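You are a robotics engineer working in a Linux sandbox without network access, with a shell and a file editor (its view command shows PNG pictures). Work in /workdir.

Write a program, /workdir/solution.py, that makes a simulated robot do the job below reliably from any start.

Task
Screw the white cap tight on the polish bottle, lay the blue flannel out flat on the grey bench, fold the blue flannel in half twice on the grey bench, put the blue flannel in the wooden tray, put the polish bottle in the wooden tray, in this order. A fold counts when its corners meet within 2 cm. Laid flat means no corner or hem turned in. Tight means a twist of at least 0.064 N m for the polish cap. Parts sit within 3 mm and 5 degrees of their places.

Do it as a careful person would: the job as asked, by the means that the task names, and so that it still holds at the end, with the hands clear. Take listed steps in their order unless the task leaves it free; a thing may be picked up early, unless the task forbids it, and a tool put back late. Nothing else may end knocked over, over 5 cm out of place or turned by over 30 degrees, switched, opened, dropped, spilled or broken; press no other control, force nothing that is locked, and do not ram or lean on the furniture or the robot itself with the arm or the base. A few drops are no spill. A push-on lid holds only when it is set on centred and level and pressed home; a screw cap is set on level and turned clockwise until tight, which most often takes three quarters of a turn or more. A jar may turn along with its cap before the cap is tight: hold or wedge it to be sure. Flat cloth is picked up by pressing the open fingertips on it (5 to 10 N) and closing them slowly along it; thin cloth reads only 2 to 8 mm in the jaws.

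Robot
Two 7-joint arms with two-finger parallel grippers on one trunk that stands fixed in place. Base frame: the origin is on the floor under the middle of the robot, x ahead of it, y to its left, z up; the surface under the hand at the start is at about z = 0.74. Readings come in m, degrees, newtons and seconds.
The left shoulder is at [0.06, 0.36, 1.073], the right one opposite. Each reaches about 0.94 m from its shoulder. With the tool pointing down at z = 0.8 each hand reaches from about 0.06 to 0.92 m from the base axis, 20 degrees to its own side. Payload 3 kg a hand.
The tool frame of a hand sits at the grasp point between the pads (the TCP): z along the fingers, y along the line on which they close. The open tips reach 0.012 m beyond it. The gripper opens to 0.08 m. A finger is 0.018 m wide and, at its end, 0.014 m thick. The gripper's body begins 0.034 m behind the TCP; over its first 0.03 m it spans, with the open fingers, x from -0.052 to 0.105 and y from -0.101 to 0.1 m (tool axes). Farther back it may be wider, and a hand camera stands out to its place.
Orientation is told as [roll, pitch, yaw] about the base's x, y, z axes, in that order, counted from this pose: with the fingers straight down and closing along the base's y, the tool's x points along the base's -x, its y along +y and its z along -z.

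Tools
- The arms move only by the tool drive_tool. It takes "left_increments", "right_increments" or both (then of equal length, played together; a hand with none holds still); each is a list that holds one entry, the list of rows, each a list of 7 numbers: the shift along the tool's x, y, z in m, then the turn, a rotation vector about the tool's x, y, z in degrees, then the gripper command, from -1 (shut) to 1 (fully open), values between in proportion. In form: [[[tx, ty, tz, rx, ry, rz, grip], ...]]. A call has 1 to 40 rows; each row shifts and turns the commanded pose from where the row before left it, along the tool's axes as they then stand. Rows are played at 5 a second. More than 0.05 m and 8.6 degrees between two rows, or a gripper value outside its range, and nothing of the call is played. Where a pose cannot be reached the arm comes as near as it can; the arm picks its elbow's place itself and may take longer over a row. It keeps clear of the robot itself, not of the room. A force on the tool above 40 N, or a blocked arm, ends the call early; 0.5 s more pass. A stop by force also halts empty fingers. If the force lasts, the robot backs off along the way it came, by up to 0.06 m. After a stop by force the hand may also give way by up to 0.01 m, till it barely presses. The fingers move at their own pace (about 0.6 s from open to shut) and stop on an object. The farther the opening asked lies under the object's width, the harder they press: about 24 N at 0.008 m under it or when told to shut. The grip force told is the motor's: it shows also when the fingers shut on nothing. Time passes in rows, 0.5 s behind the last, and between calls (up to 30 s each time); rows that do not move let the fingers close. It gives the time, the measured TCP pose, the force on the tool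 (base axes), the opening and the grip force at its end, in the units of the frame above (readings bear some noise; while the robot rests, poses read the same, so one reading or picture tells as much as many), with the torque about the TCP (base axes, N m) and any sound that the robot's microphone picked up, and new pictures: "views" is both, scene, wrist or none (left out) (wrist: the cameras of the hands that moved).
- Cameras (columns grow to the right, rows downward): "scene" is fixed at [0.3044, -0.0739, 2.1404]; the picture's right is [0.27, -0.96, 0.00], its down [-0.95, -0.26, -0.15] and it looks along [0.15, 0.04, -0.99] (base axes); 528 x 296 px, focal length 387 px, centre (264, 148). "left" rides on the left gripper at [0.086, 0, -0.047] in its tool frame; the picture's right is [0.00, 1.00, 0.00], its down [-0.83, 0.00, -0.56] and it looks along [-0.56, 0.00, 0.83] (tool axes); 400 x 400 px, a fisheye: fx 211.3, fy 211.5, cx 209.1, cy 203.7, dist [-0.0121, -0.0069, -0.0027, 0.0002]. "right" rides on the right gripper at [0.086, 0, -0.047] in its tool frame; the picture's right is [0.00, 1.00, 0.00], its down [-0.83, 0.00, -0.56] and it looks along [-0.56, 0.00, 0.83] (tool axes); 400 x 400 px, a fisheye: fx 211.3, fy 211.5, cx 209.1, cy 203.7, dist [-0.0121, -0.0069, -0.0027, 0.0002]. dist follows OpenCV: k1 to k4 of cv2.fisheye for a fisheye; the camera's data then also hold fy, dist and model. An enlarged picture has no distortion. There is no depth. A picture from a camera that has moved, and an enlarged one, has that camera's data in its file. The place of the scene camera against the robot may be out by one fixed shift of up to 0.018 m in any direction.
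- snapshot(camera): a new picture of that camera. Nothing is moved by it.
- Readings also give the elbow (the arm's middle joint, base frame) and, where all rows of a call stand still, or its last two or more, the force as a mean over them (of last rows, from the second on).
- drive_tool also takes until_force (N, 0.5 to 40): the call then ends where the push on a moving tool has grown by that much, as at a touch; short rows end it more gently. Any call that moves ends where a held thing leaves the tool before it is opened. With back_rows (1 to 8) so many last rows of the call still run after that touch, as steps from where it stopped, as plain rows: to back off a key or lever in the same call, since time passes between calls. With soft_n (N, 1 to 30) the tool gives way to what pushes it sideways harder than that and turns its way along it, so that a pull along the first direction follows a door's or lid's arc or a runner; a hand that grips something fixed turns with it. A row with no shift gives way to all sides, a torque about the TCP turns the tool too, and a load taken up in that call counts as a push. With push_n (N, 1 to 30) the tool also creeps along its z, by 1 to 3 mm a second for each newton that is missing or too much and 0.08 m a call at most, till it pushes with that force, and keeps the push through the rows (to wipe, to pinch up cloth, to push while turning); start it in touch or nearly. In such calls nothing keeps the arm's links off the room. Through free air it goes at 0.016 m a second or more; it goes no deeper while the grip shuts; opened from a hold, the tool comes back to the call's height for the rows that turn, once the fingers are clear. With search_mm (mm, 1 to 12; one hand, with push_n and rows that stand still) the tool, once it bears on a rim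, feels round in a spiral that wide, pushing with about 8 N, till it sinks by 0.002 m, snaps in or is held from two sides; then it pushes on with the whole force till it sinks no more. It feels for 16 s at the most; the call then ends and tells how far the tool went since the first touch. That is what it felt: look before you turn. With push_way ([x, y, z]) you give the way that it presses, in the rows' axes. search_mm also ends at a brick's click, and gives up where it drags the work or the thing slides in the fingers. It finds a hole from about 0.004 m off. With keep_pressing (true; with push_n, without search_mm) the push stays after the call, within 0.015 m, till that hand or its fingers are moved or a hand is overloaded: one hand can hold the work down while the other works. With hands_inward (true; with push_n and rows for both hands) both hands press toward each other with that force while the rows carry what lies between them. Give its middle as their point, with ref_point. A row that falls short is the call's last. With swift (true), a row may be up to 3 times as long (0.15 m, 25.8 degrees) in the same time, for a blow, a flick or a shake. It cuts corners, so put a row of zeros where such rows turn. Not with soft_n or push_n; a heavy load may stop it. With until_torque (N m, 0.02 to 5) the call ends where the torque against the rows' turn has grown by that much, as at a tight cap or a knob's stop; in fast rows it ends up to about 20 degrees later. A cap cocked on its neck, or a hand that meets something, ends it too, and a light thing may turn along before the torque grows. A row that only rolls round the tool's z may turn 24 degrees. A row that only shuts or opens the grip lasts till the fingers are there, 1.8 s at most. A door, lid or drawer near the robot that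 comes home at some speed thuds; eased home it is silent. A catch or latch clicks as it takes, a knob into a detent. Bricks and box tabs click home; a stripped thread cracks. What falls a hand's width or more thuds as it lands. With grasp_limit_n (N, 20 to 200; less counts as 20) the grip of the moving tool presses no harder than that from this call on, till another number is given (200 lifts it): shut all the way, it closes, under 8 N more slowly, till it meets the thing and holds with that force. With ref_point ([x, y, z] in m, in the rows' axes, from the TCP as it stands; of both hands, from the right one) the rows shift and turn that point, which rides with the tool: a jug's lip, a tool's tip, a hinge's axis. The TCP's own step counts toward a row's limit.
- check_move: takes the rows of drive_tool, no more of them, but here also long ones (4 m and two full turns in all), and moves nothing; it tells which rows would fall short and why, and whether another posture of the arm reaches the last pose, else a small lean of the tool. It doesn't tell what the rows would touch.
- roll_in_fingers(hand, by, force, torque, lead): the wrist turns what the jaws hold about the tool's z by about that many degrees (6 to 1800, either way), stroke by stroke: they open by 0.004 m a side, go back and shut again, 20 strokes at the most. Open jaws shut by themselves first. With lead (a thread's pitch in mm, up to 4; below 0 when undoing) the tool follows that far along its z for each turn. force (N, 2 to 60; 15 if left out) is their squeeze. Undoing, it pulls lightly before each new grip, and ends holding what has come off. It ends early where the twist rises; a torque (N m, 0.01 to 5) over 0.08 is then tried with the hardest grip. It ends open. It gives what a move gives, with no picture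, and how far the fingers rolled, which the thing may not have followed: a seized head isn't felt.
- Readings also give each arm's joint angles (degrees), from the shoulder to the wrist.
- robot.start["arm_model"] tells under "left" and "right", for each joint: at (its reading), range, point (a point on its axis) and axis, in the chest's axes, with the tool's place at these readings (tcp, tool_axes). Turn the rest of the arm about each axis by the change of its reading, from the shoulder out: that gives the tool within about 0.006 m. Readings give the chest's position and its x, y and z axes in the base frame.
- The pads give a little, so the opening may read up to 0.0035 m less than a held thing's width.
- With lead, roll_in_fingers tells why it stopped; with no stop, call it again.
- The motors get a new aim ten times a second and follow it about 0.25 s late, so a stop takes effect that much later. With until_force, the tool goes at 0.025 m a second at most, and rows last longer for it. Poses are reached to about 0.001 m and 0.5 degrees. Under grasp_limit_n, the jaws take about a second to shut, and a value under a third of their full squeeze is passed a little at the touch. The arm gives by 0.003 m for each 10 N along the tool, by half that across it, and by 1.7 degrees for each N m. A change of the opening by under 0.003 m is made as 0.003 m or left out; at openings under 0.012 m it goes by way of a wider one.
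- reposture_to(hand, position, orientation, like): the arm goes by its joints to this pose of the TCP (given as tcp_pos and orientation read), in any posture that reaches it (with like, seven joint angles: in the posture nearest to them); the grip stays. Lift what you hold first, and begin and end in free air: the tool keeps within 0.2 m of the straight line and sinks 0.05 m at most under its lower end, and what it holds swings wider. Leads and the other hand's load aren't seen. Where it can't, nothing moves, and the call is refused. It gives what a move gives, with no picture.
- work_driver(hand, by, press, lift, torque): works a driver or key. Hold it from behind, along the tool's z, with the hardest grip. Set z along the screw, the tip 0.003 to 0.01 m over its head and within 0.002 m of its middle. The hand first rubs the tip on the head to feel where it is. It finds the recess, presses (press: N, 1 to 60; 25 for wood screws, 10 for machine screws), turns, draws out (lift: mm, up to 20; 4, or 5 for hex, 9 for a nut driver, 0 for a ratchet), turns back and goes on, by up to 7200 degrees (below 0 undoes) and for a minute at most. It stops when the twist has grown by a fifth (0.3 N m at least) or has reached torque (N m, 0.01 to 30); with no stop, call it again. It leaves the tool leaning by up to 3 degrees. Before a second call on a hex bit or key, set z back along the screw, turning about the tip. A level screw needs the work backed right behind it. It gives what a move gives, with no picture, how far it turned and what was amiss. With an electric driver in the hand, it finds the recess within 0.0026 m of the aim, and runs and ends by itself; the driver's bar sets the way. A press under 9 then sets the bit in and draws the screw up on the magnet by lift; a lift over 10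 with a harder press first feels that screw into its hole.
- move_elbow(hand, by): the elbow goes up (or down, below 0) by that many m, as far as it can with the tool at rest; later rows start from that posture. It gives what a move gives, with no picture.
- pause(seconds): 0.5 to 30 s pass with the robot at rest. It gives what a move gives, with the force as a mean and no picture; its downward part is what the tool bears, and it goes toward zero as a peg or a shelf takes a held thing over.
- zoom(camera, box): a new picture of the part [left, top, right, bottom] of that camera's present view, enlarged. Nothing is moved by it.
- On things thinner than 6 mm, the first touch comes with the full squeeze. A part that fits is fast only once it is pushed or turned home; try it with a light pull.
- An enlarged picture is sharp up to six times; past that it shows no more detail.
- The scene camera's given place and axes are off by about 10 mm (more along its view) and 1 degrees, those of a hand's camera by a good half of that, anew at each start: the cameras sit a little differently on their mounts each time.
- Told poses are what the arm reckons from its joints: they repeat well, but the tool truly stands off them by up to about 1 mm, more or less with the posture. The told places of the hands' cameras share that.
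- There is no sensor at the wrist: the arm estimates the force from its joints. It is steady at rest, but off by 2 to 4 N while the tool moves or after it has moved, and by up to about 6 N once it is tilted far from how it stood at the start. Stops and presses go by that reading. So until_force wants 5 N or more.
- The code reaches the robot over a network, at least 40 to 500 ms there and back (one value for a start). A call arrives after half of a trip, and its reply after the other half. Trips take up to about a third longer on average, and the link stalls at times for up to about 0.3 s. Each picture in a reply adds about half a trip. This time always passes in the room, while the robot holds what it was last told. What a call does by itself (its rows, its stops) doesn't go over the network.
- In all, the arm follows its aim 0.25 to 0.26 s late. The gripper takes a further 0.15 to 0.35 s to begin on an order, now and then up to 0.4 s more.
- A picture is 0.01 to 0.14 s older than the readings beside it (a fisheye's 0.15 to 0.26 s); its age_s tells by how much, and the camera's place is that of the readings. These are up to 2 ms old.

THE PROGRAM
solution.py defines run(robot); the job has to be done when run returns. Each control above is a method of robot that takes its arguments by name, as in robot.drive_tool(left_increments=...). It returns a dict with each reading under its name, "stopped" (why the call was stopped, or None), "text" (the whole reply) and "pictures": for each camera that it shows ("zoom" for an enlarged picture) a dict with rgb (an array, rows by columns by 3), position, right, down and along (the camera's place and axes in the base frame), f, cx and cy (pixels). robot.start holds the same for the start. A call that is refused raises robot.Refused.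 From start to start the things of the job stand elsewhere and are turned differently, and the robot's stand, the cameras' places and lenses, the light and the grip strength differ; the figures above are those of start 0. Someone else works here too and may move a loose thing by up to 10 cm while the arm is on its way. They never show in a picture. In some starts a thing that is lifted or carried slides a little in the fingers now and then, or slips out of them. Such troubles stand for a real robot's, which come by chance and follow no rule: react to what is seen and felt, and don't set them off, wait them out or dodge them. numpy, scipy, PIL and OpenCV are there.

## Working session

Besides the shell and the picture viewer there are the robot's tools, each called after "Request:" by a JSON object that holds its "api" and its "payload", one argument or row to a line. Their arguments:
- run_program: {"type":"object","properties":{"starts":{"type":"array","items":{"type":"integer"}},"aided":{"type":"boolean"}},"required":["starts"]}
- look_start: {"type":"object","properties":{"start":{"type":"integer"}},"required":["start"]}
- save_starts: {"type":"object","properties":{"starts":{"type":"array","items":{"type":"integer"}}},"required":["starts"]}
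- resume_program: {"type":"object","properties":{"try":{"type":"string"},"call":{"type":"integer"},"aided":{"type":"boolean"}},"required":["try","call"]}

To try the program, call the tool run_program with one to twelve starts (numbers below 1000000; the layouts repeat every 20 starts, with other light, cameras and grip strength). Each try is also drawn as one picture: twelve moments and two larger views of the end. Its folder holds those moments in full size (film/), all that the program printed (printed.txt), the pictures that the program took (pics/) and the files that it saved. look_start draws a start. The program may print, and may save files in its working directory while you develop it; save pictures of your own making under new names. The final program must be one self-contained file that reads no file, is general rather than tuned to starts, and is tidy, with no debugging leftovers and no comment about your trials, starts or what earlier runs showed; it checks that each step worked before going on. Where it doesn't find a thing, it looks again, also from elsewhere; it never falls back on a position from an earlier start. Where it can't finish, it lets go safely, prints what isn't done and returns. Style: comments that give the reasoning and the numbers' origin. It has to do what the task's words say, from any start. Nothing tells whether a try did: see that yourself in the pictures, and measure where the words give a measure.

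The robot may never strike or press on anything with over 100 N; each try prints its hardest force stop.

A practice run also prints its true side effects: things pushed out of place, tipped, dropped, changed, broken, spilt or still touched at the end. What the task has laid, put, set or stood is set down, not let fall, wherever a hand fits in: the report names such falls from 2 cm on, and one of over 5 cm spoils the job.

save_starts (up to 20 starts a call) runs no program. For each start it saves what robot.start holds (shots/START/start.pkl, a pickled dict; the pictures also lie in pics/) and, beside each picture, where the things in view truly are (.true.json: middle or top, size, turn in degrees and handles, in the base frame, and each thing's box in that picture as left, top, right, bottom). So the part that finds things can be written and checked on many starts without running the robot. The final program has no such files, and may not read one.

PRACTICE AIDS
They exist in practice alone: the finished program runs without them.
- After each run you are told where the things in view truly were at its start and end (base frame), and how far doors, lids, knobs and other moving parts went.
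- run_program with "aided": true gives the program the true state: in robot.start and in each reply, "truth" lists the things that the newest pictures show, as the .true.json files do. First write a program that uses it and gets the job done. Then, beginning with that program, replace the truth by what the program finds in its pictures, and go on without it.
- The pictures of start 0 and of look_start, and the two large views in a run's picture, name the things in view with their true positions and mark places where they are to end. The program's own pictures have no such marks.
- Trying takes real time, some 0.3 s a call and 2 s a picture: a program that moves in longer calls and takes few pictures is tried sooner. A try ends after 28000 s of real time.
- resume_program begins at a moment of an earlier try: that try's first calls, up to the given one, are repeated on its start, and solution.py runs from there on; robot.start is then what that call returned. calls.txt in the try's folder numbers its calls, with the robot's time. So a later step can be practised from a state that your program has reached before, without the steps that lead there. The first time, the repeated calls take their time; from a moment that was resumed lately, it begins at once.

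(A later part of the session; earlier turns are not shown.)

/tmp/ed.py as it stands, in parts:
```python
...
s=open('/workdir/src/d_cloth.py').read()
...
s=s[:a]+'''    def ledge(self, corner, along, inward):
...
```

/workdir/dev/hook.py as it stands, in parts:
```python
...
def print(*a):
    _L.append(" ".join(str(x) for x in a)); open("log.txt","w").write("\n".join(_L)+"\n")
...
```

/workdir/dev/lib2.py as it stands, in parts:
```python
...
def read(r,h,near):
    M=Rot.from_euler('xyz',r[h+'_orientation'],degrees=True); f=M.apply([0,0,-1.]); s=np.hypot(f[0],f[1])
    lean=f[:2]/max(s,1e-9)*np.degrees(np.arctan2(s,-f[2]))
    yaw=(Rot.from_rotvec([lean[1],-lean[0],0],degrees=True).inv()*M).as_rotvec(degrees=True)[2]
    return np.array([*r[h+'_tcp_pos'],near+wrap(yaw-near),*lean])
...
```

View /workdir/dev/m.png

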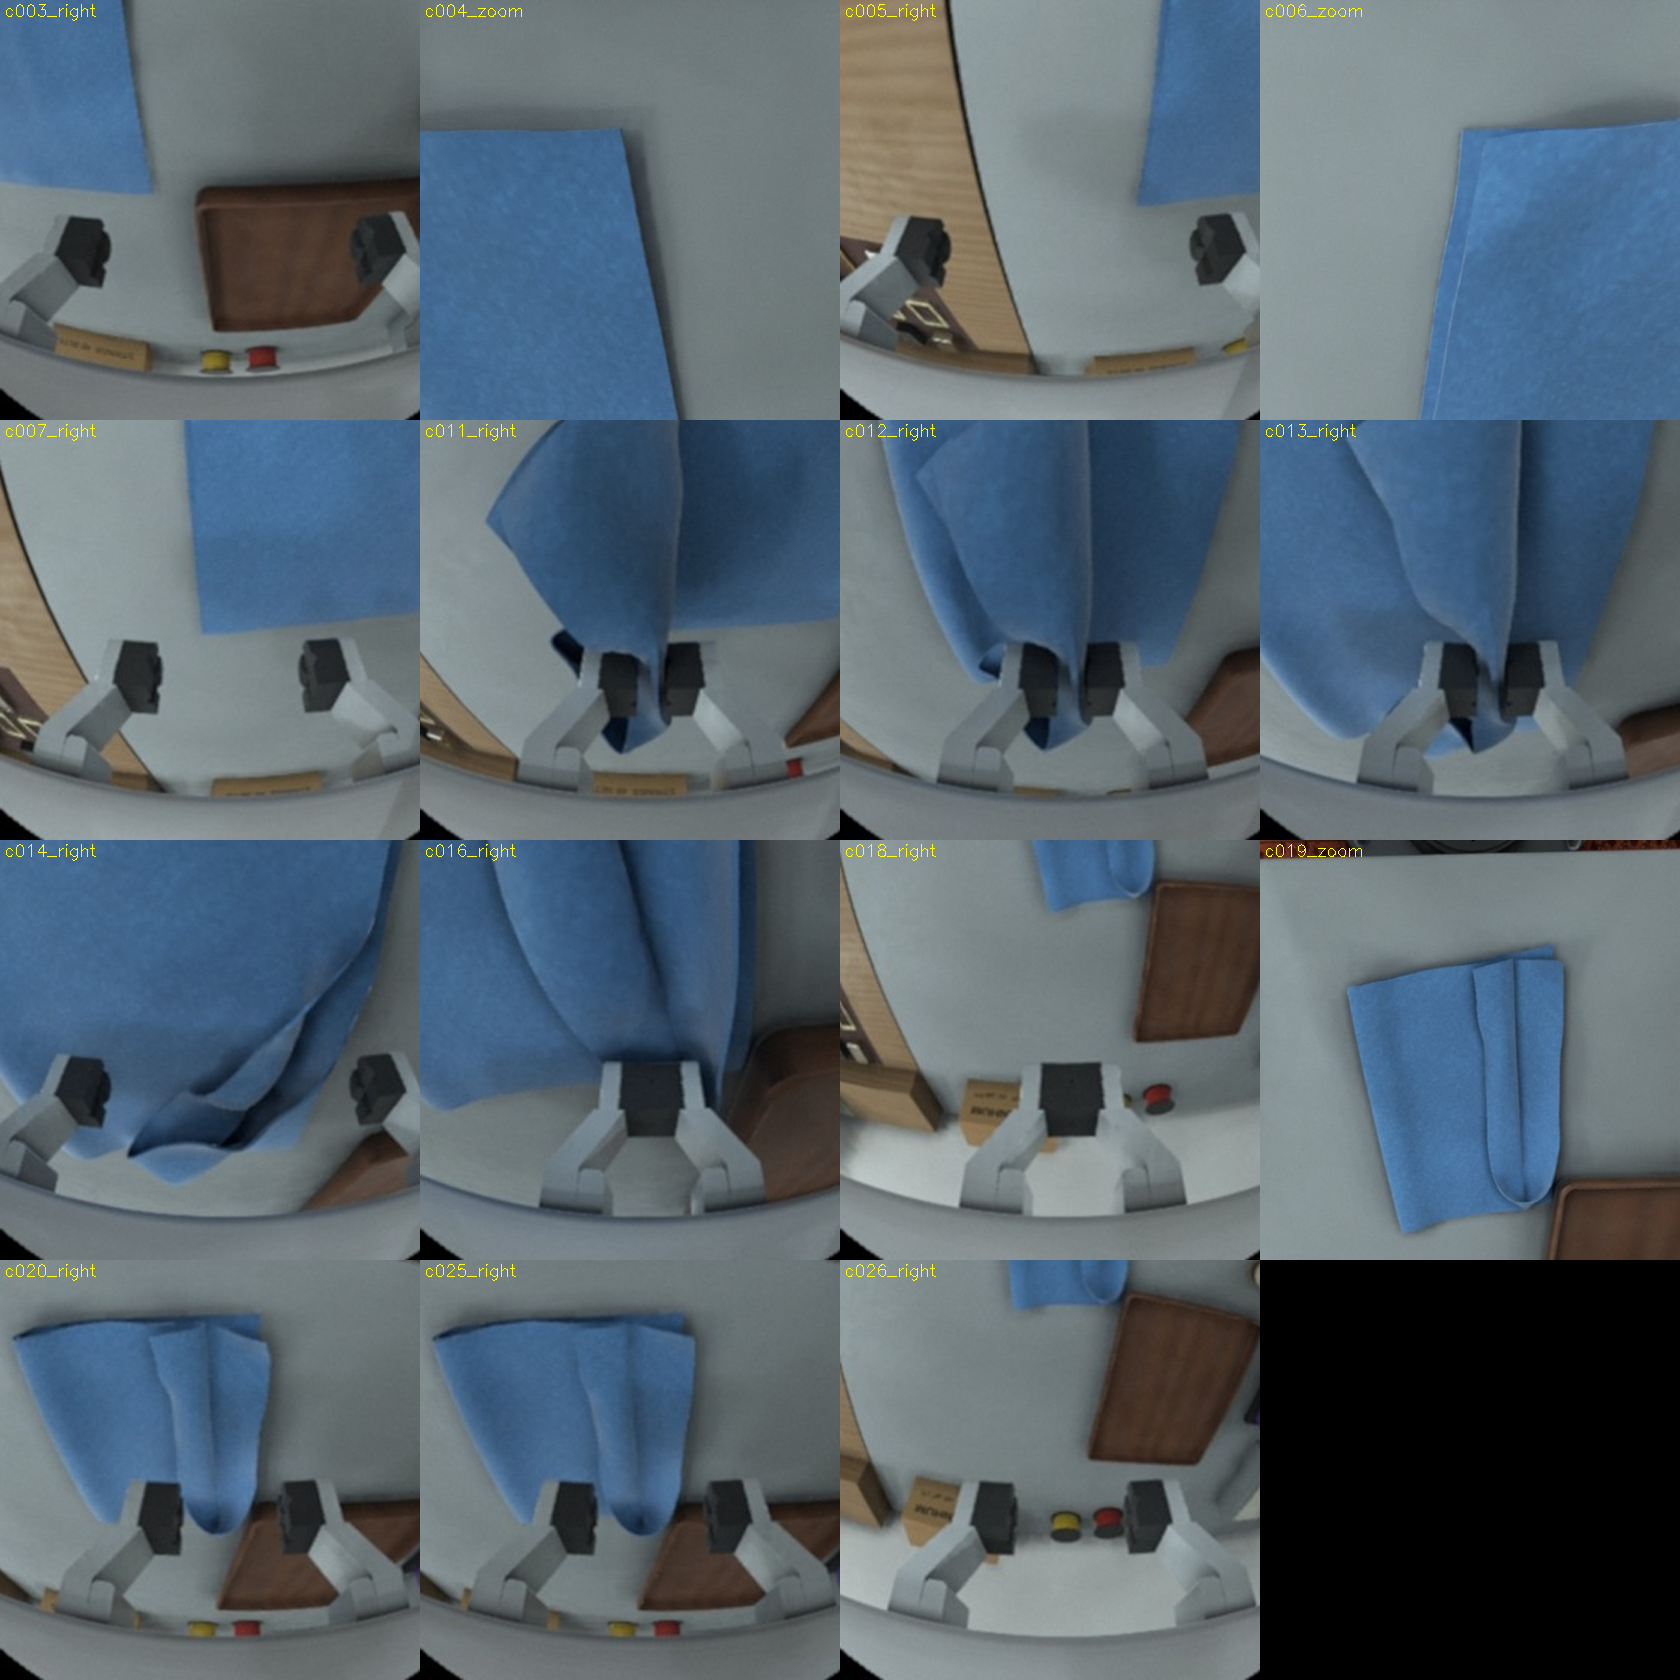

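```bash
cd /workdir; for d in runs/080_*; do python3 - $d <<'E'
import sys,re
d=sys.argv[1]; L=open(d+'/log.txt').read().split('\n'); T=0; marks=[]
for l in L:
    m=re.match(r'(\d+) (\w+):\d+ t(\d+)\+[\d.]+\((\d+)\)',l)
    if m: T+=int(m[4]); n=int(m[1])
    if l.startswith(('# cap height','# skew','S fold_once','S fold_again','S tray')): marks.append('%s@%d/%dm'%(l.split()[1][:6],n,T/60))
print(d[-4:],n,'%dmin'%(T/60),*marks[:9])
E
done; grep -h "stops so far\|force stop" runs/080_*/printed.txt | head; cat runs/080_*/log.txt | grep -E "^[0-9]+ " | sed -E 's/.*\] //' | sed -E 's/[0-9.]+/N/g' | cut -c1-90 | sort | uniq -c | sort -rn | head -30
```

```text
1005 196 18min cap@51/2m skew@92/6m fold_o@105/9m fold_a@136/13m tray@165/16m tray@183/17m
1006 364 31min cap@50/2m skew@257/20m fold_o@270/22m fold_a@302/26m tray@320/28m tray@330/28m tray@349/30m tray@361/31m
1007 436 40min cap@56/2m skew@327/29m fold_o@339/30m fold_a@369/35m tray@390/37m tray@404/38m tray@418/39m tray@433/40m
1011 415 36min cap@50/2m skew@316/26m fold_o@328/27m fold_a@359/31m tray@382/34m tray@393/35m
1012 400 29min cap@171/8m cap@199/10m skew@273/16m fold_o@285/18m fold_a@315/23m tray@340/25m tray@359/26m tray@378/28m tray@397/29m
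1013 365 32min cap@50/2m skew@277/24m fold_o@289/26m fold_a@319/29m tray@335/30m
1014 276 24min cap@93/5m skew@143/10m fold_o@156/12m fold_a@187/17m tray@214/20m tray@233/21m tray@252/23m tray@272/24m
1015 314 28min cap@52/2m skew@183/15m fold_o@195/17m fold_a@226/22m tray@253/24m tray@273/26m tray@292/27m tray@311/28m
1016 231 19min cap@54/2m skew@194/18m fold_o@196/18m fold_o@198/18m fold_o@200/18m skew@209/18m fold_o@211/18m fold_o@213/18m fold_o@215/18m
1017 178 18min cap@51/2m skew@91/7m fold_o@103/9m fold_a@133/14m tray@153/17m
1018 236 23min cap@50/2m skew@120/8m fold_o@132/11m fold_a@163/16m tray@190/18m tray@209/20m tray@221/22m tray@233/23m
1019 244 25min cap@52/2m skew@126/10m fold_o@138/13m fold_a@172/18m tray@190/20m tray@207/21m tray@224/23m tray@241/25m
   2786  
    299 stopped in row N (right hand): the force on the tool changed by as much as was asked; the 
    111 stopped in row N (left hand): the force on the tool changed by as much as was asked; the c
    100 N take:N check every row is in reach
     34 N take_pair:N check every row is in reach
     12 stopped in row N (right hand): the force on the tool passed its limit at N N (the readings
     11 N fold_again:N check every row is in reach
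      6 stopped in row N (left hand): the held thing left the tool; the commanded pose is now the 
      5  left hand out of reach, approached as far as the arm can: row N (row N: the arm would mee
      4  right hand out of reach, approached as far as the arm can: row N (row N: the arm is stret
      4  left hand out of reach, approached as far as the arm can: row N (row N: the arm is stretc
      3 stopped in row N (right hand): the held thing left the tool; the commanded pose is now the
      3 stopped in row N (left hand): the force on the tool passed its limit at N N (the readings 
      1 N take_pair:N check left hand would fall short: row N, N, N, N (row N: the arm would meet 
```

```bash
cd /workdir; grep -B3 "passed its limit" runs/080_*/log.txt | grep -v "^--" | grep -v "S \|# " | cut -c10-215 | sed 's/q\[[^]]*\]//' | head -70; grep -B1 "would mee" runs/080_*/log.txt | cut -c10-420
```

```text
start1006/log.txt-take left 0 [0.318, -0.181] [0.455, -0.891] 1.8913596121628256
start1006/log.txt-134 pinch:802 t288+1.1(3) l[0.332, -0.208, 0.82][0, 0, -63] w33.6 F[-2, -2, 1]   
start1006/log.txt:135 press:787 t289+1.1(4) l[0.332, -0.207, 0.777][0, 0, -63] w33.6 F[1, -2, 4]  stopped in row 2 (left hand): the force on the tool passed its limit at 40 N 
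start1006/log.txt-take left 0 [0.337, -0.187] [0.62, -0.785] 2.7702943766527754
start1006/log.txt-167 pinch:802 t356+1.3(4) l[0.355, -0.21, 0.82][0, 0, -52] w33.9 F[0, -2, 0]   
start1006/log.txt:168 press:787 t357+1.1(4) l[0.355, -0.209, 0.778][0, 0, -52] w33.9 F[0, -3, 1]  stopped in row 2 (left hand): the force on the tool passed its limit at 40 N (t
start1006/log.txt-take left 0 [0.337, -0.19] [0.521, -0.853] 0.806214128173573
start1006/log.txt-193 pinch:802 t403+1.1(3) l[0.352, -0.215, 0.82][0, 0, -59] w33.9 F[0, -2, 2]   
start1006/log.txt:194 press:787 t404+1.1(3) l[0.352, -0.214, 0.777][0, 0, -59] w33.9 F[0, -1, 4]  stopped in row 2 (left hand): the force on the tool passed its limit at 40 N 
start1006/log.txt-282 gather:1101 t615+1.4(2) l[0.364, -0.257, 0.766][3, -14, -94] w44.4 F[1, -4, 2]  r[0.361, -0.398, 0.765][-2, 0, 86] w44.1 F[1, 0, 1] q[-10, 15, 9, 170, 21
start1006/log.txt-283 gather:1103 t617+1.9(5) l[0.364, -0.256, 0.756][3, -14, -94] w44.4 F[0, -5, 2]  stopped in row 6 (left hand): the force on the tool changed by as much as
start1006/log.txt-284 gather:1103 t619+2.1(7) r[0.361, -0.398, 0.755][-3, 0, 86] w44.1 F[1, 2, 1]  stopped in row 8 (right hand): the force on the tool changed by as much a
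start1006/log.txt:285 shut:1112 t621+1.7(6) l[0.362, -0.257, 0.756][3, -14, -94] w35.0 F[1, -4, 1]  r[0.362, -0.398, 0.755][-3, 0, 86] w33.6 F[0, 2, 3] q[-13, 18, 11, 169, 19,
start1011/log.txt-take right 0 [0.734, -0.034] [-0.797, -0.604] 2.081710985197625
start1011/log.txt-131 pinch:802 t288+1.2(1) r[0.71, -0.052, 0.821][0, 0, -143] w33.8 F[0, -1, -1]   
start1011/log.txt:132 press:787 t289+1.3(3) r[0.71, -0.052, 0.778][0, 0, -144] w33.8 F[-3, 0, 4]  stopped in row 2 (right hand): the force on the tool passed its limit at 40 N
start1011/log.txt-take right 0 [0.735, -0.035] [-0.817, -0.576] 1.8547877743753896
start1011/log.txt-138 pinch:802 t300+1.2(2) r[0.711, -0.052, 0.82][0, 0, -145] w33.8 F[-1, -1, -2]   
start1011/log.txt:139 press:787 t301+1.3(2) r[0.712, -0.052, 0.777][0, 0, -145] w33.8 F[-2, -2, 0]  stopped in row 2 (right hand): the force on the tool passed its limit at 40
start1011/log.txt-take right 0 [0.734, -0.034] [-0.805, -0.593] 1.8243713314658128
start1011/log.txt-145 pinch:802 t310+1.0(1) r[0.711, -0.052, 0.82][0, 0, -144] w33.8 F[-1, 0, -1]   
start1011/log.txt:146 press:787 t312+1.3(3) r[0.71, -0.053, 0.777][0, 0, -144] w33.8 F[-2, -2, 1]  stopped in row 2 (right hand): the force on the tool passed its limit at 40 
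start1011/log.txt-take right 0 [0.734, -0.034] [-0.793, -0.61] 2.2147165327361966
start1011/log.txt-152 pinch:802 t322+1.2(1) r[0.71, -0.051, 0.82][0, 0, -143] w33.8 F[-1, 0, -1]   
start1011/log.txt:153 press:787 t323+1.3(3) r[0.712, -0.052, 0.777][0, 0, -143] w33.6 F[-1, -1, 2]  stopped in row 2 (right hand): the force on the tool passed its limit at 40
start1011/log.txt-take right 0 [0.734, -0.034] [-0.796, -0.606] 1.8680223898202801
start1011/log.txt-159 pinch:802 t334+1.2(1) r[0.711, -0.051, 0.82][0, 0, -143] w33.6 F[-1, 0, -2]   
start1011/log.txt:160 press:787 t335+1.3(3) r[0.71, -0.052, 0.777][0, 0, -143] w33.6 F[-2, -1, 1]  stopped in row 2 (right hand): the force on the tool passed its limit at 40 
start1013/log.txt-take right 0 [0.744, -0.041] [-0.557, -0.83] 1.447892688829613
start1013/log.txt-89 pinch:802 t193+1.2(2) r[0.728, -0.066, 0.82][0, 0, -144] w34.2 F[-2, 0, 0]   
start1013/log.txt:90 press:787 t194+1.2(3) r[0.728, -0.065, 0.776][-1, 0, -144] w34.2 F[-1, -2, 3]  stopped in row 2 (right hand): the force on the tool passed its limit at 4
start1013/log.txt-take right -90 [0.749, -0.05] [-0.432, -0.902] 1.9945304240783506
start1013/log.txt-105 pinch:802 t218+1.0(1) r[0.737, -0.074, 0.821][0, 0, 154] w34.0 F[-2, 0, 2]   
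start1013/log.txt:106 press:787 t219+1.2(3) r[0.736, -0.08, 0.777][0, 0, 154] w33.8 F[-2, -2, 1]  stopped in row 2 (right hand): the force on the tool passed its limit at 40 N 
start1013/log.txt-take right 0 [0.752, -0.06] [-0.553, -0.833] 1.262632608474466
start1013/log.txt-112 pinch:802 t229+1.2(1) r[0.736, -0.084, 0.82][0, 0, -146] w33.8 F[0, -1, 2]   
start1013/log.txt:113 press:787 t230+1.2(3) r[0.735, -0.085, 0.777][0, 0, -145] w33.8 F[-4, -1, 3]  stopped in row 2 (right hand): the force on the tool passed its limit at 40 
start1013/log.txt-take right 0 [0.751, -0.06] [-0.537, -0.843] 1.1187114316516398
start1013/log.txt-119 pinch:802 t240+1.1(1) r[0.736, -0.085, 0.819][0, 0, -145] w33.8 F[-1, 0, 1]   
start1013/log.txt:120 press:787 t241+1.3(3) r[0.736, -0.085, 0.777][0, 0, -146] w34.0 F[-2, 1, 4]  stopped in row 2 (right hand): the force on the tool passed its limit at 40 N
start1013/log.txt-take right 0 [0.779, -0.057] [-0.413, -0.911] 2.2037488918127526
start1013/log.txt-186 pinch:802 t367+1.0(1) r[0.768, -0.083, 0.822][0, 0, -146] w33.8 F[-2, -2, 1]   
start1013/log.txt:187 press:787 t368+1.2(2) r[0.767, -0.085, 0.777][0, 0, -146] w33.8 F[-1, -2, 3]  stopped in row 2 (right hand): the force on the tool passed its limit at 4
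start1019/log.txt-152 gather:1101 t397+1.7(2) l[0.398, -0.195, 0.766][3, -14, -91] w43.7 F[0, -1, -2]  r[0.398, -0.341, 0.765][-3, 0, 90] w44.1 F[1, 1, 3] q[6, 17, 4, 164, 26
start1019/log.txt-153 gather:1103 t399+2.2(9) l[0.397, -0.195, 0.756][3, -14, -91] w43.7 F[1, 1, -1]  stopped in row 7 (left hand): the force on the tool changed by as much a
start1019/log.txt-154 gather:1103 t401+2.4(9) r[0.398, -0.341, 0.754][-3, 0, 90] w44.1 F[1, -1, 2]  stopped in row 8 (right hand): the force on the tool changed by as much as w
start1019/log.txt:155 shut:1112 t403+2.2(11) l[0.397, -0.196, 0.756][3, -14, -91] w32.4 F[-1, 2, 1]  r[0.399, -0.341, 0.754][-3, 0, 90] w33.1 F[-1, 0, 4] q[4, 20, 6, 163, 26,
start1006/log.txt-apart 0.33829999999999993 {'left': 0.0024, 'right': 0.0024}
start1006/log.txt:220 hang_and_lay:982 t456+2.0(8) l[0.25, -0.234, 1.071][12, -6, 134] w2.4 F[1, -8, 0] q[16, 24, 61, 102, -9, 65, -147] r[0.25, -0.58, 1.05][10, -13, 134] w2.4 F[1, 8, 0] q[-43, -37, 0, 155, -10, 77, -174]  left hand out of reach, approached as far as the arm can: row 3 (row 3: the arm would meet the other arm; short by 0.022 m and 5.0 degrees)

start1006/log.txt-apart 0.26789999999999997 {'left': 0.0024, 'right': 0.0021}
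start1006/log.txt:246 hang_and_lay:982 t513+1.8(7) l[0.25, -0.248, 1.054][16, -15, 133] w2.4 F[1, -5, 0] q[12, 50, 77, 91, -27, 79, -136] r[0.25, -0.517, 1.048][20, -10, 114] w2.1 F[0, 5, 1] q[-64, -49, 30, 159, 7, 83, -164]  left hand out of reach, approached as far as the arm can: row 6 (row 6: the arm would meet the other arm; short by 0.007 m and 0.0 degrees)

start1006/log.txt-S carry [[0.659, -0.536, 0.741], [0.656, -0.225, 0.742], [0.308, -0.215, 0.745], [0.305, -0.528, 0.741]] 0.9 0.775 sides [0.311, 0.348, 0.313, 0.354]
start1006/log.txt:265 carry:1093 t568+7.1(32) l[0.245, -0.243, 0.967][0, 0, -90] w2.4 F[2, -2, 0] q[-73, -25, 143, 106, 18, 55, -29] r[0.24, -0.521, 0.966][9, -8, 89] w2.4 F[1, 1, 1] q[-6, -53, -41, 170, -31, 71, -106]  left hand out of reach, approached as far as the arm can: row 25 (row 25: the arm would meet the other arm; short by 0.005 m and 0.0 degrees)

start1007/log.txt-215 take:819 check every row is in reach
start1007/log.txt:216 take:821 t474+5.0(19) l[0.553, -0.097, 0.949][0, 0, -137] w33.8 F[0, 0, -1] q[18, 32, 29, 96, -18, 57, -83]  left hand out of reach, approached as far as the arm can: row 20 (row 20: the arm would meet the other arm; short by 0.004 m and 1.0 degrees)

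start1007/log.txt-307 pinch:805 t664+0.8(2) l[0.396, -0.246, 0.774][0, 0, -140] w2.8 F[0, 1, -3] q[-86, -59, 140, 88, 46, 50, -104]  
start1007/log.txt:308 hang_and_lay:963 t668+4.7(12) l[0.293, -0.19, 1.126][8, 8, 139] w2.8 F[-1, 1, -3] q[-57, -2, 122, 112, 7, 57, -160] r[0.288, -0.43, 1.13][-5, -9, 118] w2.3 F[1, 1, -3] q[-68, -68, 28, 153, 31, 100, -173]  left hand out of reach, approached as far as the arm can: row 20 (row 20: the arm would meet the other arm; short by 0.007 m and 3.0 degrees)

start1013/log.txt-62 take_pair:934 t134+1.8(9) r[0.712, -0.243, 0.801][-17, -25, 141] w2.6 F[-2, -1, 2] q[-16, 48, 24, 94, 15, 49, -146]  
start1013/log.txt:63 take_pair:936 check left hand would fall short: row 10, 11, 12, 13 (row 10: the arm would meet the other arm; short by 0.02 m and 4.0 degrees; no clear posture reaches the last pose from here; it does with the tool turne
```

```bash
cd /workdir; sed -n '/^# skew/,/S fold_once/p' runs/080_start1006/log.txt | grep -E "^[0-9]+ " | sed 's/F\[[^]]*\]//g' | cut -c1-230 | head -16; echo; grep -E "^(21[0-9]|220|23[6-9]|24[0-6]) " runs/080_start1006/log.txt | sed 's/F\[[^]]*\]//g' | cut -c1-230; echo; for f in runs/076_start986 runs/076_start990 runs/080_start1017; do grep -E "^[0-9]+ (carry|fold_once|hang_and_lay)" $f/log.txt | sed 's/F\[[^]]*\]//g' | cut -c1-220 | head -8; echo; done
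```

```text
259 fold_once:1128 t549+5.9(7) l[0.488, -0.236, 0.801][0, 0, -90] w52.5  q[-92, -68, 129, 75, 55, 62, -60] r[0.481, -0.515, 0.799][0, 0, 89] w52.2  q[-8, 17, -10, 146, 11, 18, -118]  
260 gather:1101 t550+1.0(1) l[0.486, -0.236, 0.765][0, 0, -91] w52.5  q[-93, -71, 131, 74, 56, 60, -61] r[0.482, -0.515, 0.765][0, 0, 89] w52.2  q[-10, 24, -7, 144, 14, 12, -120]  
261 gather:1103 t553+2.4(6) l[0.485, -0.237, 0.754][0, 0, -91] w52.5  q[-93, -72, 131, 73, 57, 59, -61] stopped in row 9 (left hand): the force on the tool changed by as much as was asked; the commanded pose now li 
262 gather:1103 t555+2.2(7) r[0.481, -0.516, 0.755][0, 0, 89] w52.2  q[-12, 25, -6, 144, 14, 11, -120] stopped in row 8 (right hand): the force on the tool changed by as much as was asked; the commanded pose now l 
263 shut:1112 t560+5.0(19) l[0.486, -0.238, 0.754][0, 0, -91] w2.4  q[-93, -72, 131, 72, 57, 59, -60] r[0.482, -0.516, 0.754][0, 0, 90] w2.4  q[-12, 26, -6, 144, 14, 11, -120]  
264 carry:1093 t561+1.4(7) l[0.485, -0.236, 0.77][0, 0, -91] w2.4  q[-92, -71, 130, 74, 56, 60, -61] r[0.482, -0.516, 0.773][0, 0, 89] w2.4  q[-11, 22, -7, 145, 13, 14, -119]  
265 carry:1093 t568+7.1(32) l[0.245, -0.243, 0.967][0, 0, -90] w2.4  q[-73, -25, 143, 106, 18, 55, -29] r[0.24, -0.521, 0.966][9, -8, 89] w2.4  q[-6, -53, -41, 170, -31, 71, -106]  left hand out of reach, approached as far as the 
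266 let_go:860 t572+3.9(19) l[0.641, -0.246, 0.79][10, -10, -91] w2.4  q[-119, -80, 142, 41, 44, 54, -56] r[0.636, -0.523, 0.788][0, 0, 90] w2.4  q[17, 41, -33, 113, 37, 37, -130]  
267 let_go:865 t573+0.8(5) l[0.642, -0.245, 0.784][10, -10, -91] w2.4  q[-119, -82, 142, 40, 44, 54, -56] r[0.637, -0.522, 0.786][0, 0, 90] w2.4  q[17, 42, -33, 113, 37, 37, -130]  
268 let_go:866 t575+2.2(6) l[0.642, -0.224, 0.879][10, -10, -91] w40.3  q[-113, -66, 139, 57, 45, 55, -62] r[0.636, -0.543, 0.879][0, 0, 90] w40.3  q[22, 32, -41, 114, 30, 45, -127]  
269 park:231 t581+5.6(7) l[0.361, 0.62, 1.001][0, 0, -90] w40.3  q[-63, -22, 22, 151, 11, 50, -139]  
270 survey:705 t584+2.8(4) r[0.441, -0.465, 1.115][0, 0, 90] w40.3  q[29, -37, -37, 140, -22, 73, -85]  

210 take_pair:936 check every row is in reach
211 take:819 check every row is in reach
212 take:821 t438+6.0(17) l[0.36, -0.208, 0.86][0, 0, -138] w33.9  q[42, 34, 22, 106, -18, 43, -65]  
213 pinch:802 t439+1.3(4) l[0.348, -0.217, 0.82][0, 0, -154] w33.9  q[42, 40, 23, 104, -23, 41, -77]  
214 press:787 t440+1.0(3) l[0.349, -0.216, 0.762][0, 0, -154] w33.9  q[44, 46, 20, 102, -25, 36, -75]  
215 press:788 t442+2.0(5) l[0.348, -0.216, 0.754][0, 0, -154] w33.9  q[44, 47, 20, 102, -26, 36, -75] stopped in row 7 (left hand): the force on the tool changed by as much as was asked; the commanded pose now li 
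216 stroke:795 t445+2.6(8) l[0.357, -0.232, 0.754][0, 0, -154] w2.4  q[45, 49, 20, 98, -26, 37, -75]  
217 pinch:805 t446+0.8(3) l[0.356, -0.231, 0.775][0, 0, -154] w2.4  q[44, 47, 21, 99, -25, 39, -75]  
218 hang_and_lay:963 t451+5.3(22) l[0.25, -0.215, 1.13][7, 7, 136] w2.4  q[8, 6, 66, 109, -3, 59, -151] r[0.25, -0.527, 1.13][-7, -7, 136] w2.4  q[-65, -54, 13, 152, 16, 90, -194]  
219 hang_and_lay:964 t454+2.7(8) r[0.25, -0.559, 1.13][-7, -7, 136] w2.4  q[-62, -48, 9, 150, 12, 87, -194] stopped in row 11 (right hand): the force on the tool changed by as much as was asked; the commanded pose now  
220 hang_and_lay:982 t456+2.0(8) l[0.25, -0.234, 1.071][12, -6, 134] w2.4  q[16, 24, 61, 102, -9, 65, -147] r[0.25, -0.58, 1.05][10, -13, 134] w2.4  q[-43, -37, 0, 155, -10, 77, -174]  left hand out of reach, approached as far as 
236 take_pair:936 check every row is in reach
237 take:819 check every row is in reach
238 take:821 t496+6.2(18) l[0.461, -0.228, 0.861][0, 0, -129] w34.7  q[24, 52, 42, 85, -39, 58, -53]  
239 pinch:802 t497+0.9(3) l[0.46, -0.226, 0.821][0, 0, -136] w34.7  q[24, 56, 41, 85, -41, 55, -59]  
240 press:787 t498+1.0(3) l[0.462, -0.226, 0.762][0, 0, -135] w34.7  q[27, 62, 37, 82, -44, 50, -58]  
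241 press:788 t500+2.0(6) l[0.461, -0.226, 0.754][0, 0, -136] w24.5  q[28, 63, 37, 81, -44, 51, -58] stopped in row 7 (left hand): the force on the tool changed by as much as was asked; the commanded pose now li 
242 stroke:795 t502+2.6(11) l[0.473, -0.238, 0.754][0, 0, -136] w2.4  q[29, 65, 36, 76, -43, 53, -60]  
243 pinch:805 t503+0.8(3) l[0.473, -0.237, 0.775][0, 0, -136] w2.4  q[28, 63, 37, 78, -42, 54, -60]  
244 hang_and_lay:963 t508+5.3(24) l[0.25, -0.25, 1.13][7, 7, 136] w2.4  q[4, 35, 84, 99, -36, 69, -130] r[0.249, -0.492, 1.13][-4, -9, 116] w2.4  q[-62, -60, 14, 155, 18, 93, -171]  
245 hang_and_lay:964 t511+2.8(10) r[0.25, -0.524, 1.129][-4, -9, 116] w2.1  q[-64, -55, 13, 152, 16, 90, -174] stopped in row 11 (right hand): the force on the tool changed by as much as was asked; the commanded pose now  
246 hang_and_lay:982 t513+1.8(7) l[0.25, -0.248, 1.054][16, -15, 133] w2.4  q[12, 50, 77, 91, -27, 79, -136] r[0.25, -0.517, 1.048][20, -10, 114] w2.1  q[-64, -49, 30, 159, 7, 83, -164]  left hand out of reach, approached as far a

58 carry:1567 t142+1.9(2) l[0.397, -0.244, 0.878][0, 0, -60] w70.0   
59 carry:1568 t145+3.2(3) l[0.399, -0.245, 0.819][0, 0, -61] w70.0   
60 carry:1569 t147+2.1(3) l[0.398, -0.245, 0.819][0, 0, -61] w41.5   
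61 carry:1572 t152+4.7(8) l[0.299, 0.008, 0.839][0, 0, -61] w41.5   
62 carry:1574 t154+2.7(5) l[0.299, 0.008, 0.819][0, 0, -61] w41.5  stopped in row 9 (left hand): the force on the tool changed by as much as was asked; the commanded pose now li 
78 hang_and_lay:880 t193+1.7(9) r[0.554, -0.435, 0.801][-13, -27, 128] w2.6   
79 hang_and_lay:882 check every row is in reach
87 hang_and_lay:903 t214+4.1(29) l[0.249, -0.26, 1.131][7, 7, 135] w2.4  r[0.25, -0.483, 1.128][-8, -7, 135] w2.9   

78 hang_and_lay:880 t162+1.5(7) r[0.616, -0.345, 0.801][-28, -12, -174] w2.4   
79 hang_and_lay:882 check every row is in reach
87 hang_and_lay:903 t180+4.8(28) l[0.25, -0.225, 1.131][8, 7, 136] w2.4  r[0.25, -0.455, 1.13][-7, -7, 136] w2.4   
88 hang_and_lay:904 t183+2.2(11) r[0.25, -0.478, 1.129][-7, -7, 136] w2.7  stopped in row 8 (right hand): the force on the tool changed by as much as was asked; the commanded pose now l 
89 hang_and_lay:922 t188+5.7(31) l[0.639, -0.216, 0.777][0, 13, 135] w2.4  r[0.638, -0.466, 0.777][0, 0, 135] w2.7   
108 fold_once:1053 t232+5.6(8) l[0.499, -0.196, 0.801][0, 0, -94] w52.4  r[0.47, -0.475, 0.8][0, 0, 85] w52.1   
113 carry:1022 t249+1.4(8) l[0.496, -0.196, 0.772][0, 0, -94] w3.0  r[0.473, -0.476, 0.774][0, 0, 85] w3.0   
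114 carry:1022 t258+8.8(47) l[0.327, -0.212, 0.768][0, 0, -90] w3.0  r[0.327, -0.494, 0.77][3, -1, 90] w3.0   

72 hang_and_lay:963 t180+4.8(30) l[0.25, -0.212, 1.131][7, 7, 135] w2.7  q[16, 4, 56, 109, 0, 59, -153] r[0.25, -0.44, 1.13][-7, -7, 136] w2.4  q[-34, -65, 1, 158, 10, 93, -168]  
73 hang_and_lay:964 t183+2.8(10) r[0.251, -0.466, 1.13][-7, -8, 135] w2.4  q[-34, -61, -2, 157, 6, 91, -170] stopped in row 9 (right hand): the force on the tool changed by as much as was asked; the commanded pose now l 
74 hang_and_lay:982 t189+6.0(29) l[0.64, -0.202, 0.778][0, 10, 135] w2.7  q[30, 71, 26, 56, -32, 49, -169] r[0.642, -0.452, 0.78][0, 0, 135] w2.4  q[-23, 36, 13, 117, -16, 29, -133]  
93 fold_once:1128 t240+6.7(6) l[0.494, -0.188, 0.798][0, 0, -93] w51.7  q[24, 54, 34, 88, -36, 50, -22] r[0.48, -0.466, 0.799][0, 0, 87] w52.4  q[-51, 19, 31, 148, -32, 19, -78]  
98 carry:1093 t259+1.7(8) l[0.494, -0.188, 0.772][0, 0, -93] w3.1  q[26, 57, 32, 87, -37, 48, -21] r[0.48, -0.466, 0.772][0, 0, 87] w3.1  q[-46, 24, 24, 146, -38, 16, -74]  
99 carry:1093 t268+9.4(39) l[0.344, -0.198, 0.765][0, 0, -90] w3.1  q[32, 48, 32, 106, -39, 38, -3] r[0.343, -0.475, 0.766][0, 0, 90] w2.7  q[-31, 15, -2, 166, -45, -1, -78]  
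100 carry:1093 t271+2.9(16) l[0.47, -0.198, 0.764][0, 0, -90] w3.1  q[28, 56, 30, 89, -36, 45, -17] r[0.47, -0.475, 0.765][0, 0, 90] w2.7  q[-38, 23, 16, 147, -32, 12, -82]  
101 fold_once:1139 t274+3.0(11) l[0.471, -0.198, 0.879][0, 0, -90] w29.9  q[24, 45, 37, 92, -31, 54, -19] r[0.469, -0.475, 0.879][0, 0, 90] w29.9  q[-53, 1, 37, 152, -1, 28, -105]  
```

```bash
cd /workdir; sed -n '/def measure(/,/def gather/p' src/d_cloth.py; grep -E "^(apart|# sheet|# trouble|S look|S fold|take|[0-9]+ (draw_on|rub|bring_near))" runs/080_start1016/log.txt | cut -c1-200 | sed 's/F\[.*//' | tail -42
```

```text
    def measure(self, sheet):
        """Two more looks, one from beside the last and one turned round, tell how the camera
        is tilted and turned on its mount, and so the corners' places to about a millimetre."""
        yaw = self.arms.pose[RIGHT][3]
        views = [(self.picture, sheet.corners)]
        to_body = np.sign(heading(yaw + 90) @ (SHOULDER[RIGHT][:2] + [0.45, 0] - sheet.middle))
        turned = yaw + 180 * np.sign(bearing(outward(RIGHT, sheet.middle)) + 45 - yaw)
        for yaw, aside in ((yaw, 0.17 * to_body), (turned, 0)):
            corners = Sheet(self.look(yaw, aside)).corners
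            views.append((self.picture, corners))
        error, corners, misfit = fit_mount(self.eyes.pads[RIGHT], views)
        C = cloth('flat')[:, :2]; C = C[np.argsort([(bearing(p - C.mean(0)) - 90) % 360 for p in C])]  # DEV
        keep('views', self.eyes.pads[RIGHT], views)  # DEV
        print('# mount', _r(1000 * error, 1), round(misfit, 1), _r(1000 * (corners - C), 0))  # DEV
        self.eyes.error[RIGHT] = error
        sheet.place(corners)

    def carry(self, stages, step):
        """Takes both hands through the stages, and checks that they still hold the flannel."""
        paths = {h: [reaching(h, stage[h]) for stage in stages] for h in HANDS}
        if any(q is None for path in paths.values() for q in path):
            raise Failed("the fold is out of reach")
        self.arms.must({h: [kept_over(q, 0.004 + (RIM if h == LEFT else BENCH)) for q in path]
                        for h, path in paths.items()}, step=step, turn=6, look=True)
        cloth('carry')  # DEV
        self.check_held()

    def gather(self, grasp, span):
apart 0.25830000000000003 {'left': 0.0025, 'right': 0.0028}
S look [[0.642, -0.565, 0.749], [0.636, -0.264, 0.741], [0.406, -0.267, 0.575], [0.418, -0.544, 0.611]] 0.61 0.749 sides [0.301, 0.284, 0.28, 0.264]
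# sheet [0.233, 0.305, 0.002] [0.004, 0.003, 0.004, 0.006] [125.0, 120.0, 74.0, 117.0] [[0.401, -0.265], [0.401, -0.574], [0.642, -0.562], [0.626, -0.261]]
180 draw_on:1021 t429+4.4(4) r[0.612, -0.422, 0.88][0, 0, 0] w80.0 
183 draw_on:1023 t439+5.8(18) r[0.804, -0.422, 0.754][0, 0, 0] w80.0 
184 draw_on:1024 t441+1.5(4) r[0.804, -0.421, 0.856][0, 0, 0] w80.0 
S look [[0.826, -0.567, 0.749], [0.823, -0.264, 0.741], [0.427, -0.263, 0.744], [0.434, -0.572, 0.741]] 0.99 0.749 sides [0.303, 0.396, 0.309, 0.392]
# sheet [0.393, 0.309, 0.002] [0.001, 0.006, 0.005, 0.008] [96.0, 108.0, 74.0, 113.0] [[0.425, -0.262], [0.437, -0.574], [0.829, -0.56], [0.819, -0.253]]
# trouble the flannel lies out of the left hand's reach
S fold_once [[0.826, -0.567, 0.749], [0.823, -0.264, 0.741], [0.427, -0.263, 0.744], [0.434, -0.572, 0.741]] 0.99 0.749 sides [0.303, 0.396, 0.309, 0.392]
# sheet [0.395, 0.31, 0.002] [0.002, 0.008, 0.01, 0.007] [[0.428, -0.264], [0.436, -0.577], [0.834, -0.565], [0.82, -0.258]]
# trouble the flannel lies out of the left hand's reach
S fold_once [[0.826, -0.567, 0.749], [0.823, -0.264, 0.741], [0.427, -0.263, 0.744], [0.434, -0.572, 0.741]] 0.99 0.749 sides [0.303, 0.396, 0.309, 0.392]
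# sheet [0.395, 0.311, 0.002] [0.003, 0.011, 0.01, 0.008] [[0.429, -0.263], [0.435, -0.577], [0.834, -0.565], [0.82, -0.257]]
# trouble the flannel lies out of the left hand's reach
S fold_once [[0.826, -0.567, 0.749], [0.823, -0.264, 0.741], [0.427, -0.263, 0.744], [0.434, -0.572, 0.741]] 0.99 0.749 sides [0.303, 0.396, 0.309, 0.392]
# sheet [0.395, 0.31, 0.003] [0.002, 0.008, 0.009, 0.008] [[0.429, -0.264], [0.435, -0.576], [0.834, -0.565], [0.82, -0.257]]
# trouble a fold of the flannel has not come out even
S look [[0.826, -0.567, 0.749], [0.823, -0.264, 0.741], [0.427, -0.263, 0.744], [0.434, -0.572, 0.741]] 0.99 0.749 sides [0.303, 0.396, 0.309, 0.392]
# sheet [0.395, 0.31, 0.003] [0.002, 0.008, 0.01, 0.008] [110.0, 140.0, 103.0, 124.0] [[0.428, -0.265], [0.436, -0.577], [0.834, -0.565], [0.82, -0.257]]
# trouble the flannel lies out of the left hand's reach
S fold_once [[0.826, -0.567, 0.749], [0.823, -0.264, 0.741], [0.427, -0.263, 0.744], [0.434, -0.572, 0.741]] 0.99 0.749 sides [0.303, 0.396, 0.309, 0.392]
# sheet [0.395, 0.31, 0.002] [0.002, 0.006, 0.008, 0.01] [[0.428, -0.264], [0.438, -0.576], [0.833, -0.565], [0.822, -0.257]]
# trouble the flannel lies out of the left hand's reach
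S fold_once [[0.826, -0.567, 0.749], [0.823, -0.264, 0.741], [0.427, -0.263, 0.744], [0.434, -0.572, 0.741]] 0.99 0.749 sides [0.303, 0.396, 0.309, 0.392]
# sheet [0.395, 0.31, 0.002] [0.002, 0.006, 0.008, 0.009] [[0.428, -0.264], [0.438, -0.576], [0.833, -0.565], [0.821, -0.257]]
# trouble the flannel lies out of the left hand's reach
S fold_once [[0.826, -0.567, 0.749], [0.823, -0.264, 0.741], [0.427, -0.263, 0.744], [0.434, -0.572, 0.741]] 0.99 0.749 sides [0.303, 0.396, 0.309, 0.392]
# sheet [0.395, 0.311, 0.002] [0.001, 0.006, 0.007, 0.009] [[0.427, -0.264], [0.437, -0.576], [0.832, -0.565], [0.822, -0.257]]
# trouble a fold of the flannel has not come out even
S look [[0.826, -0.567, 0.749], [0.823, -0.264, 0.741], [0.427, -0.263, 0.744], [0.434, -0.572, 0.741]] 0.99 0.749 sides [0.303, 0.396, 0.309, 0.392]
# sheet [0.395, 0.31, 0.002] [0.002, 0.006, 0.007, 0.01] [101.0, 112.0, 117.0, 126.0] [[0.428, -0.264], [0.437, -0.576], [0.832, -0.565], [0.822, -0.257]]
# trouble the flannel lies out of the left hand's reach
S fold_once [[0.826, -0.567, 0.749], [0.823, -0.264, 0.741], [0.427, -0.263, 0.744], [0.434, -0.572, 0.741]] 0.99 0.749 sides [0.303, 0.396, 0.309, 0.392]
# sheet [0.395, 0.31, 0.003] [0.002, 0.009, 0.01, 0.007] [[0.428, -0.265], [0.436, -0.577], [0.834, -0.565], [0.82, -0.257]]
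# trouble the flannel lies out of the left hand's reach
S fold_once [[0.826, -0.567, 0.749], [0.823, -0.264, 0.741], [0.427, -0.263, 0.744], [0.434, -0.572, 0.741]] 0.99 0.749 sides [0.303, 0.396, 0.309, 0.392]
# sheet [0.394, 0.31, 0.003] [0.002, 0.008, 0.01, 0.008] [[0.429, -0.265], [0.437, -0.577], [0.834, -0.564], [0.82, -0.257]]
# trouble the flannel lies out of the left hand's reach
S fold_once [[0.826, -0.567, 0.749], [0.823, -0.264, 0.741], [0.427, -0.263, 0.744], [0.434, -0.572, 0.741]] 0.99 0.749 sides [0.303, 0.396, 0.309, 0.392]
# sheet [0.394, 0.31, 0.002] [0.002, 0.009, 0.009, 0.008] [[0.428, -0.265], [0.436, -0.577], [0.834, -0.564], [0.819, -0.257]]
# trouble a fold of the flannel has not come out even
```

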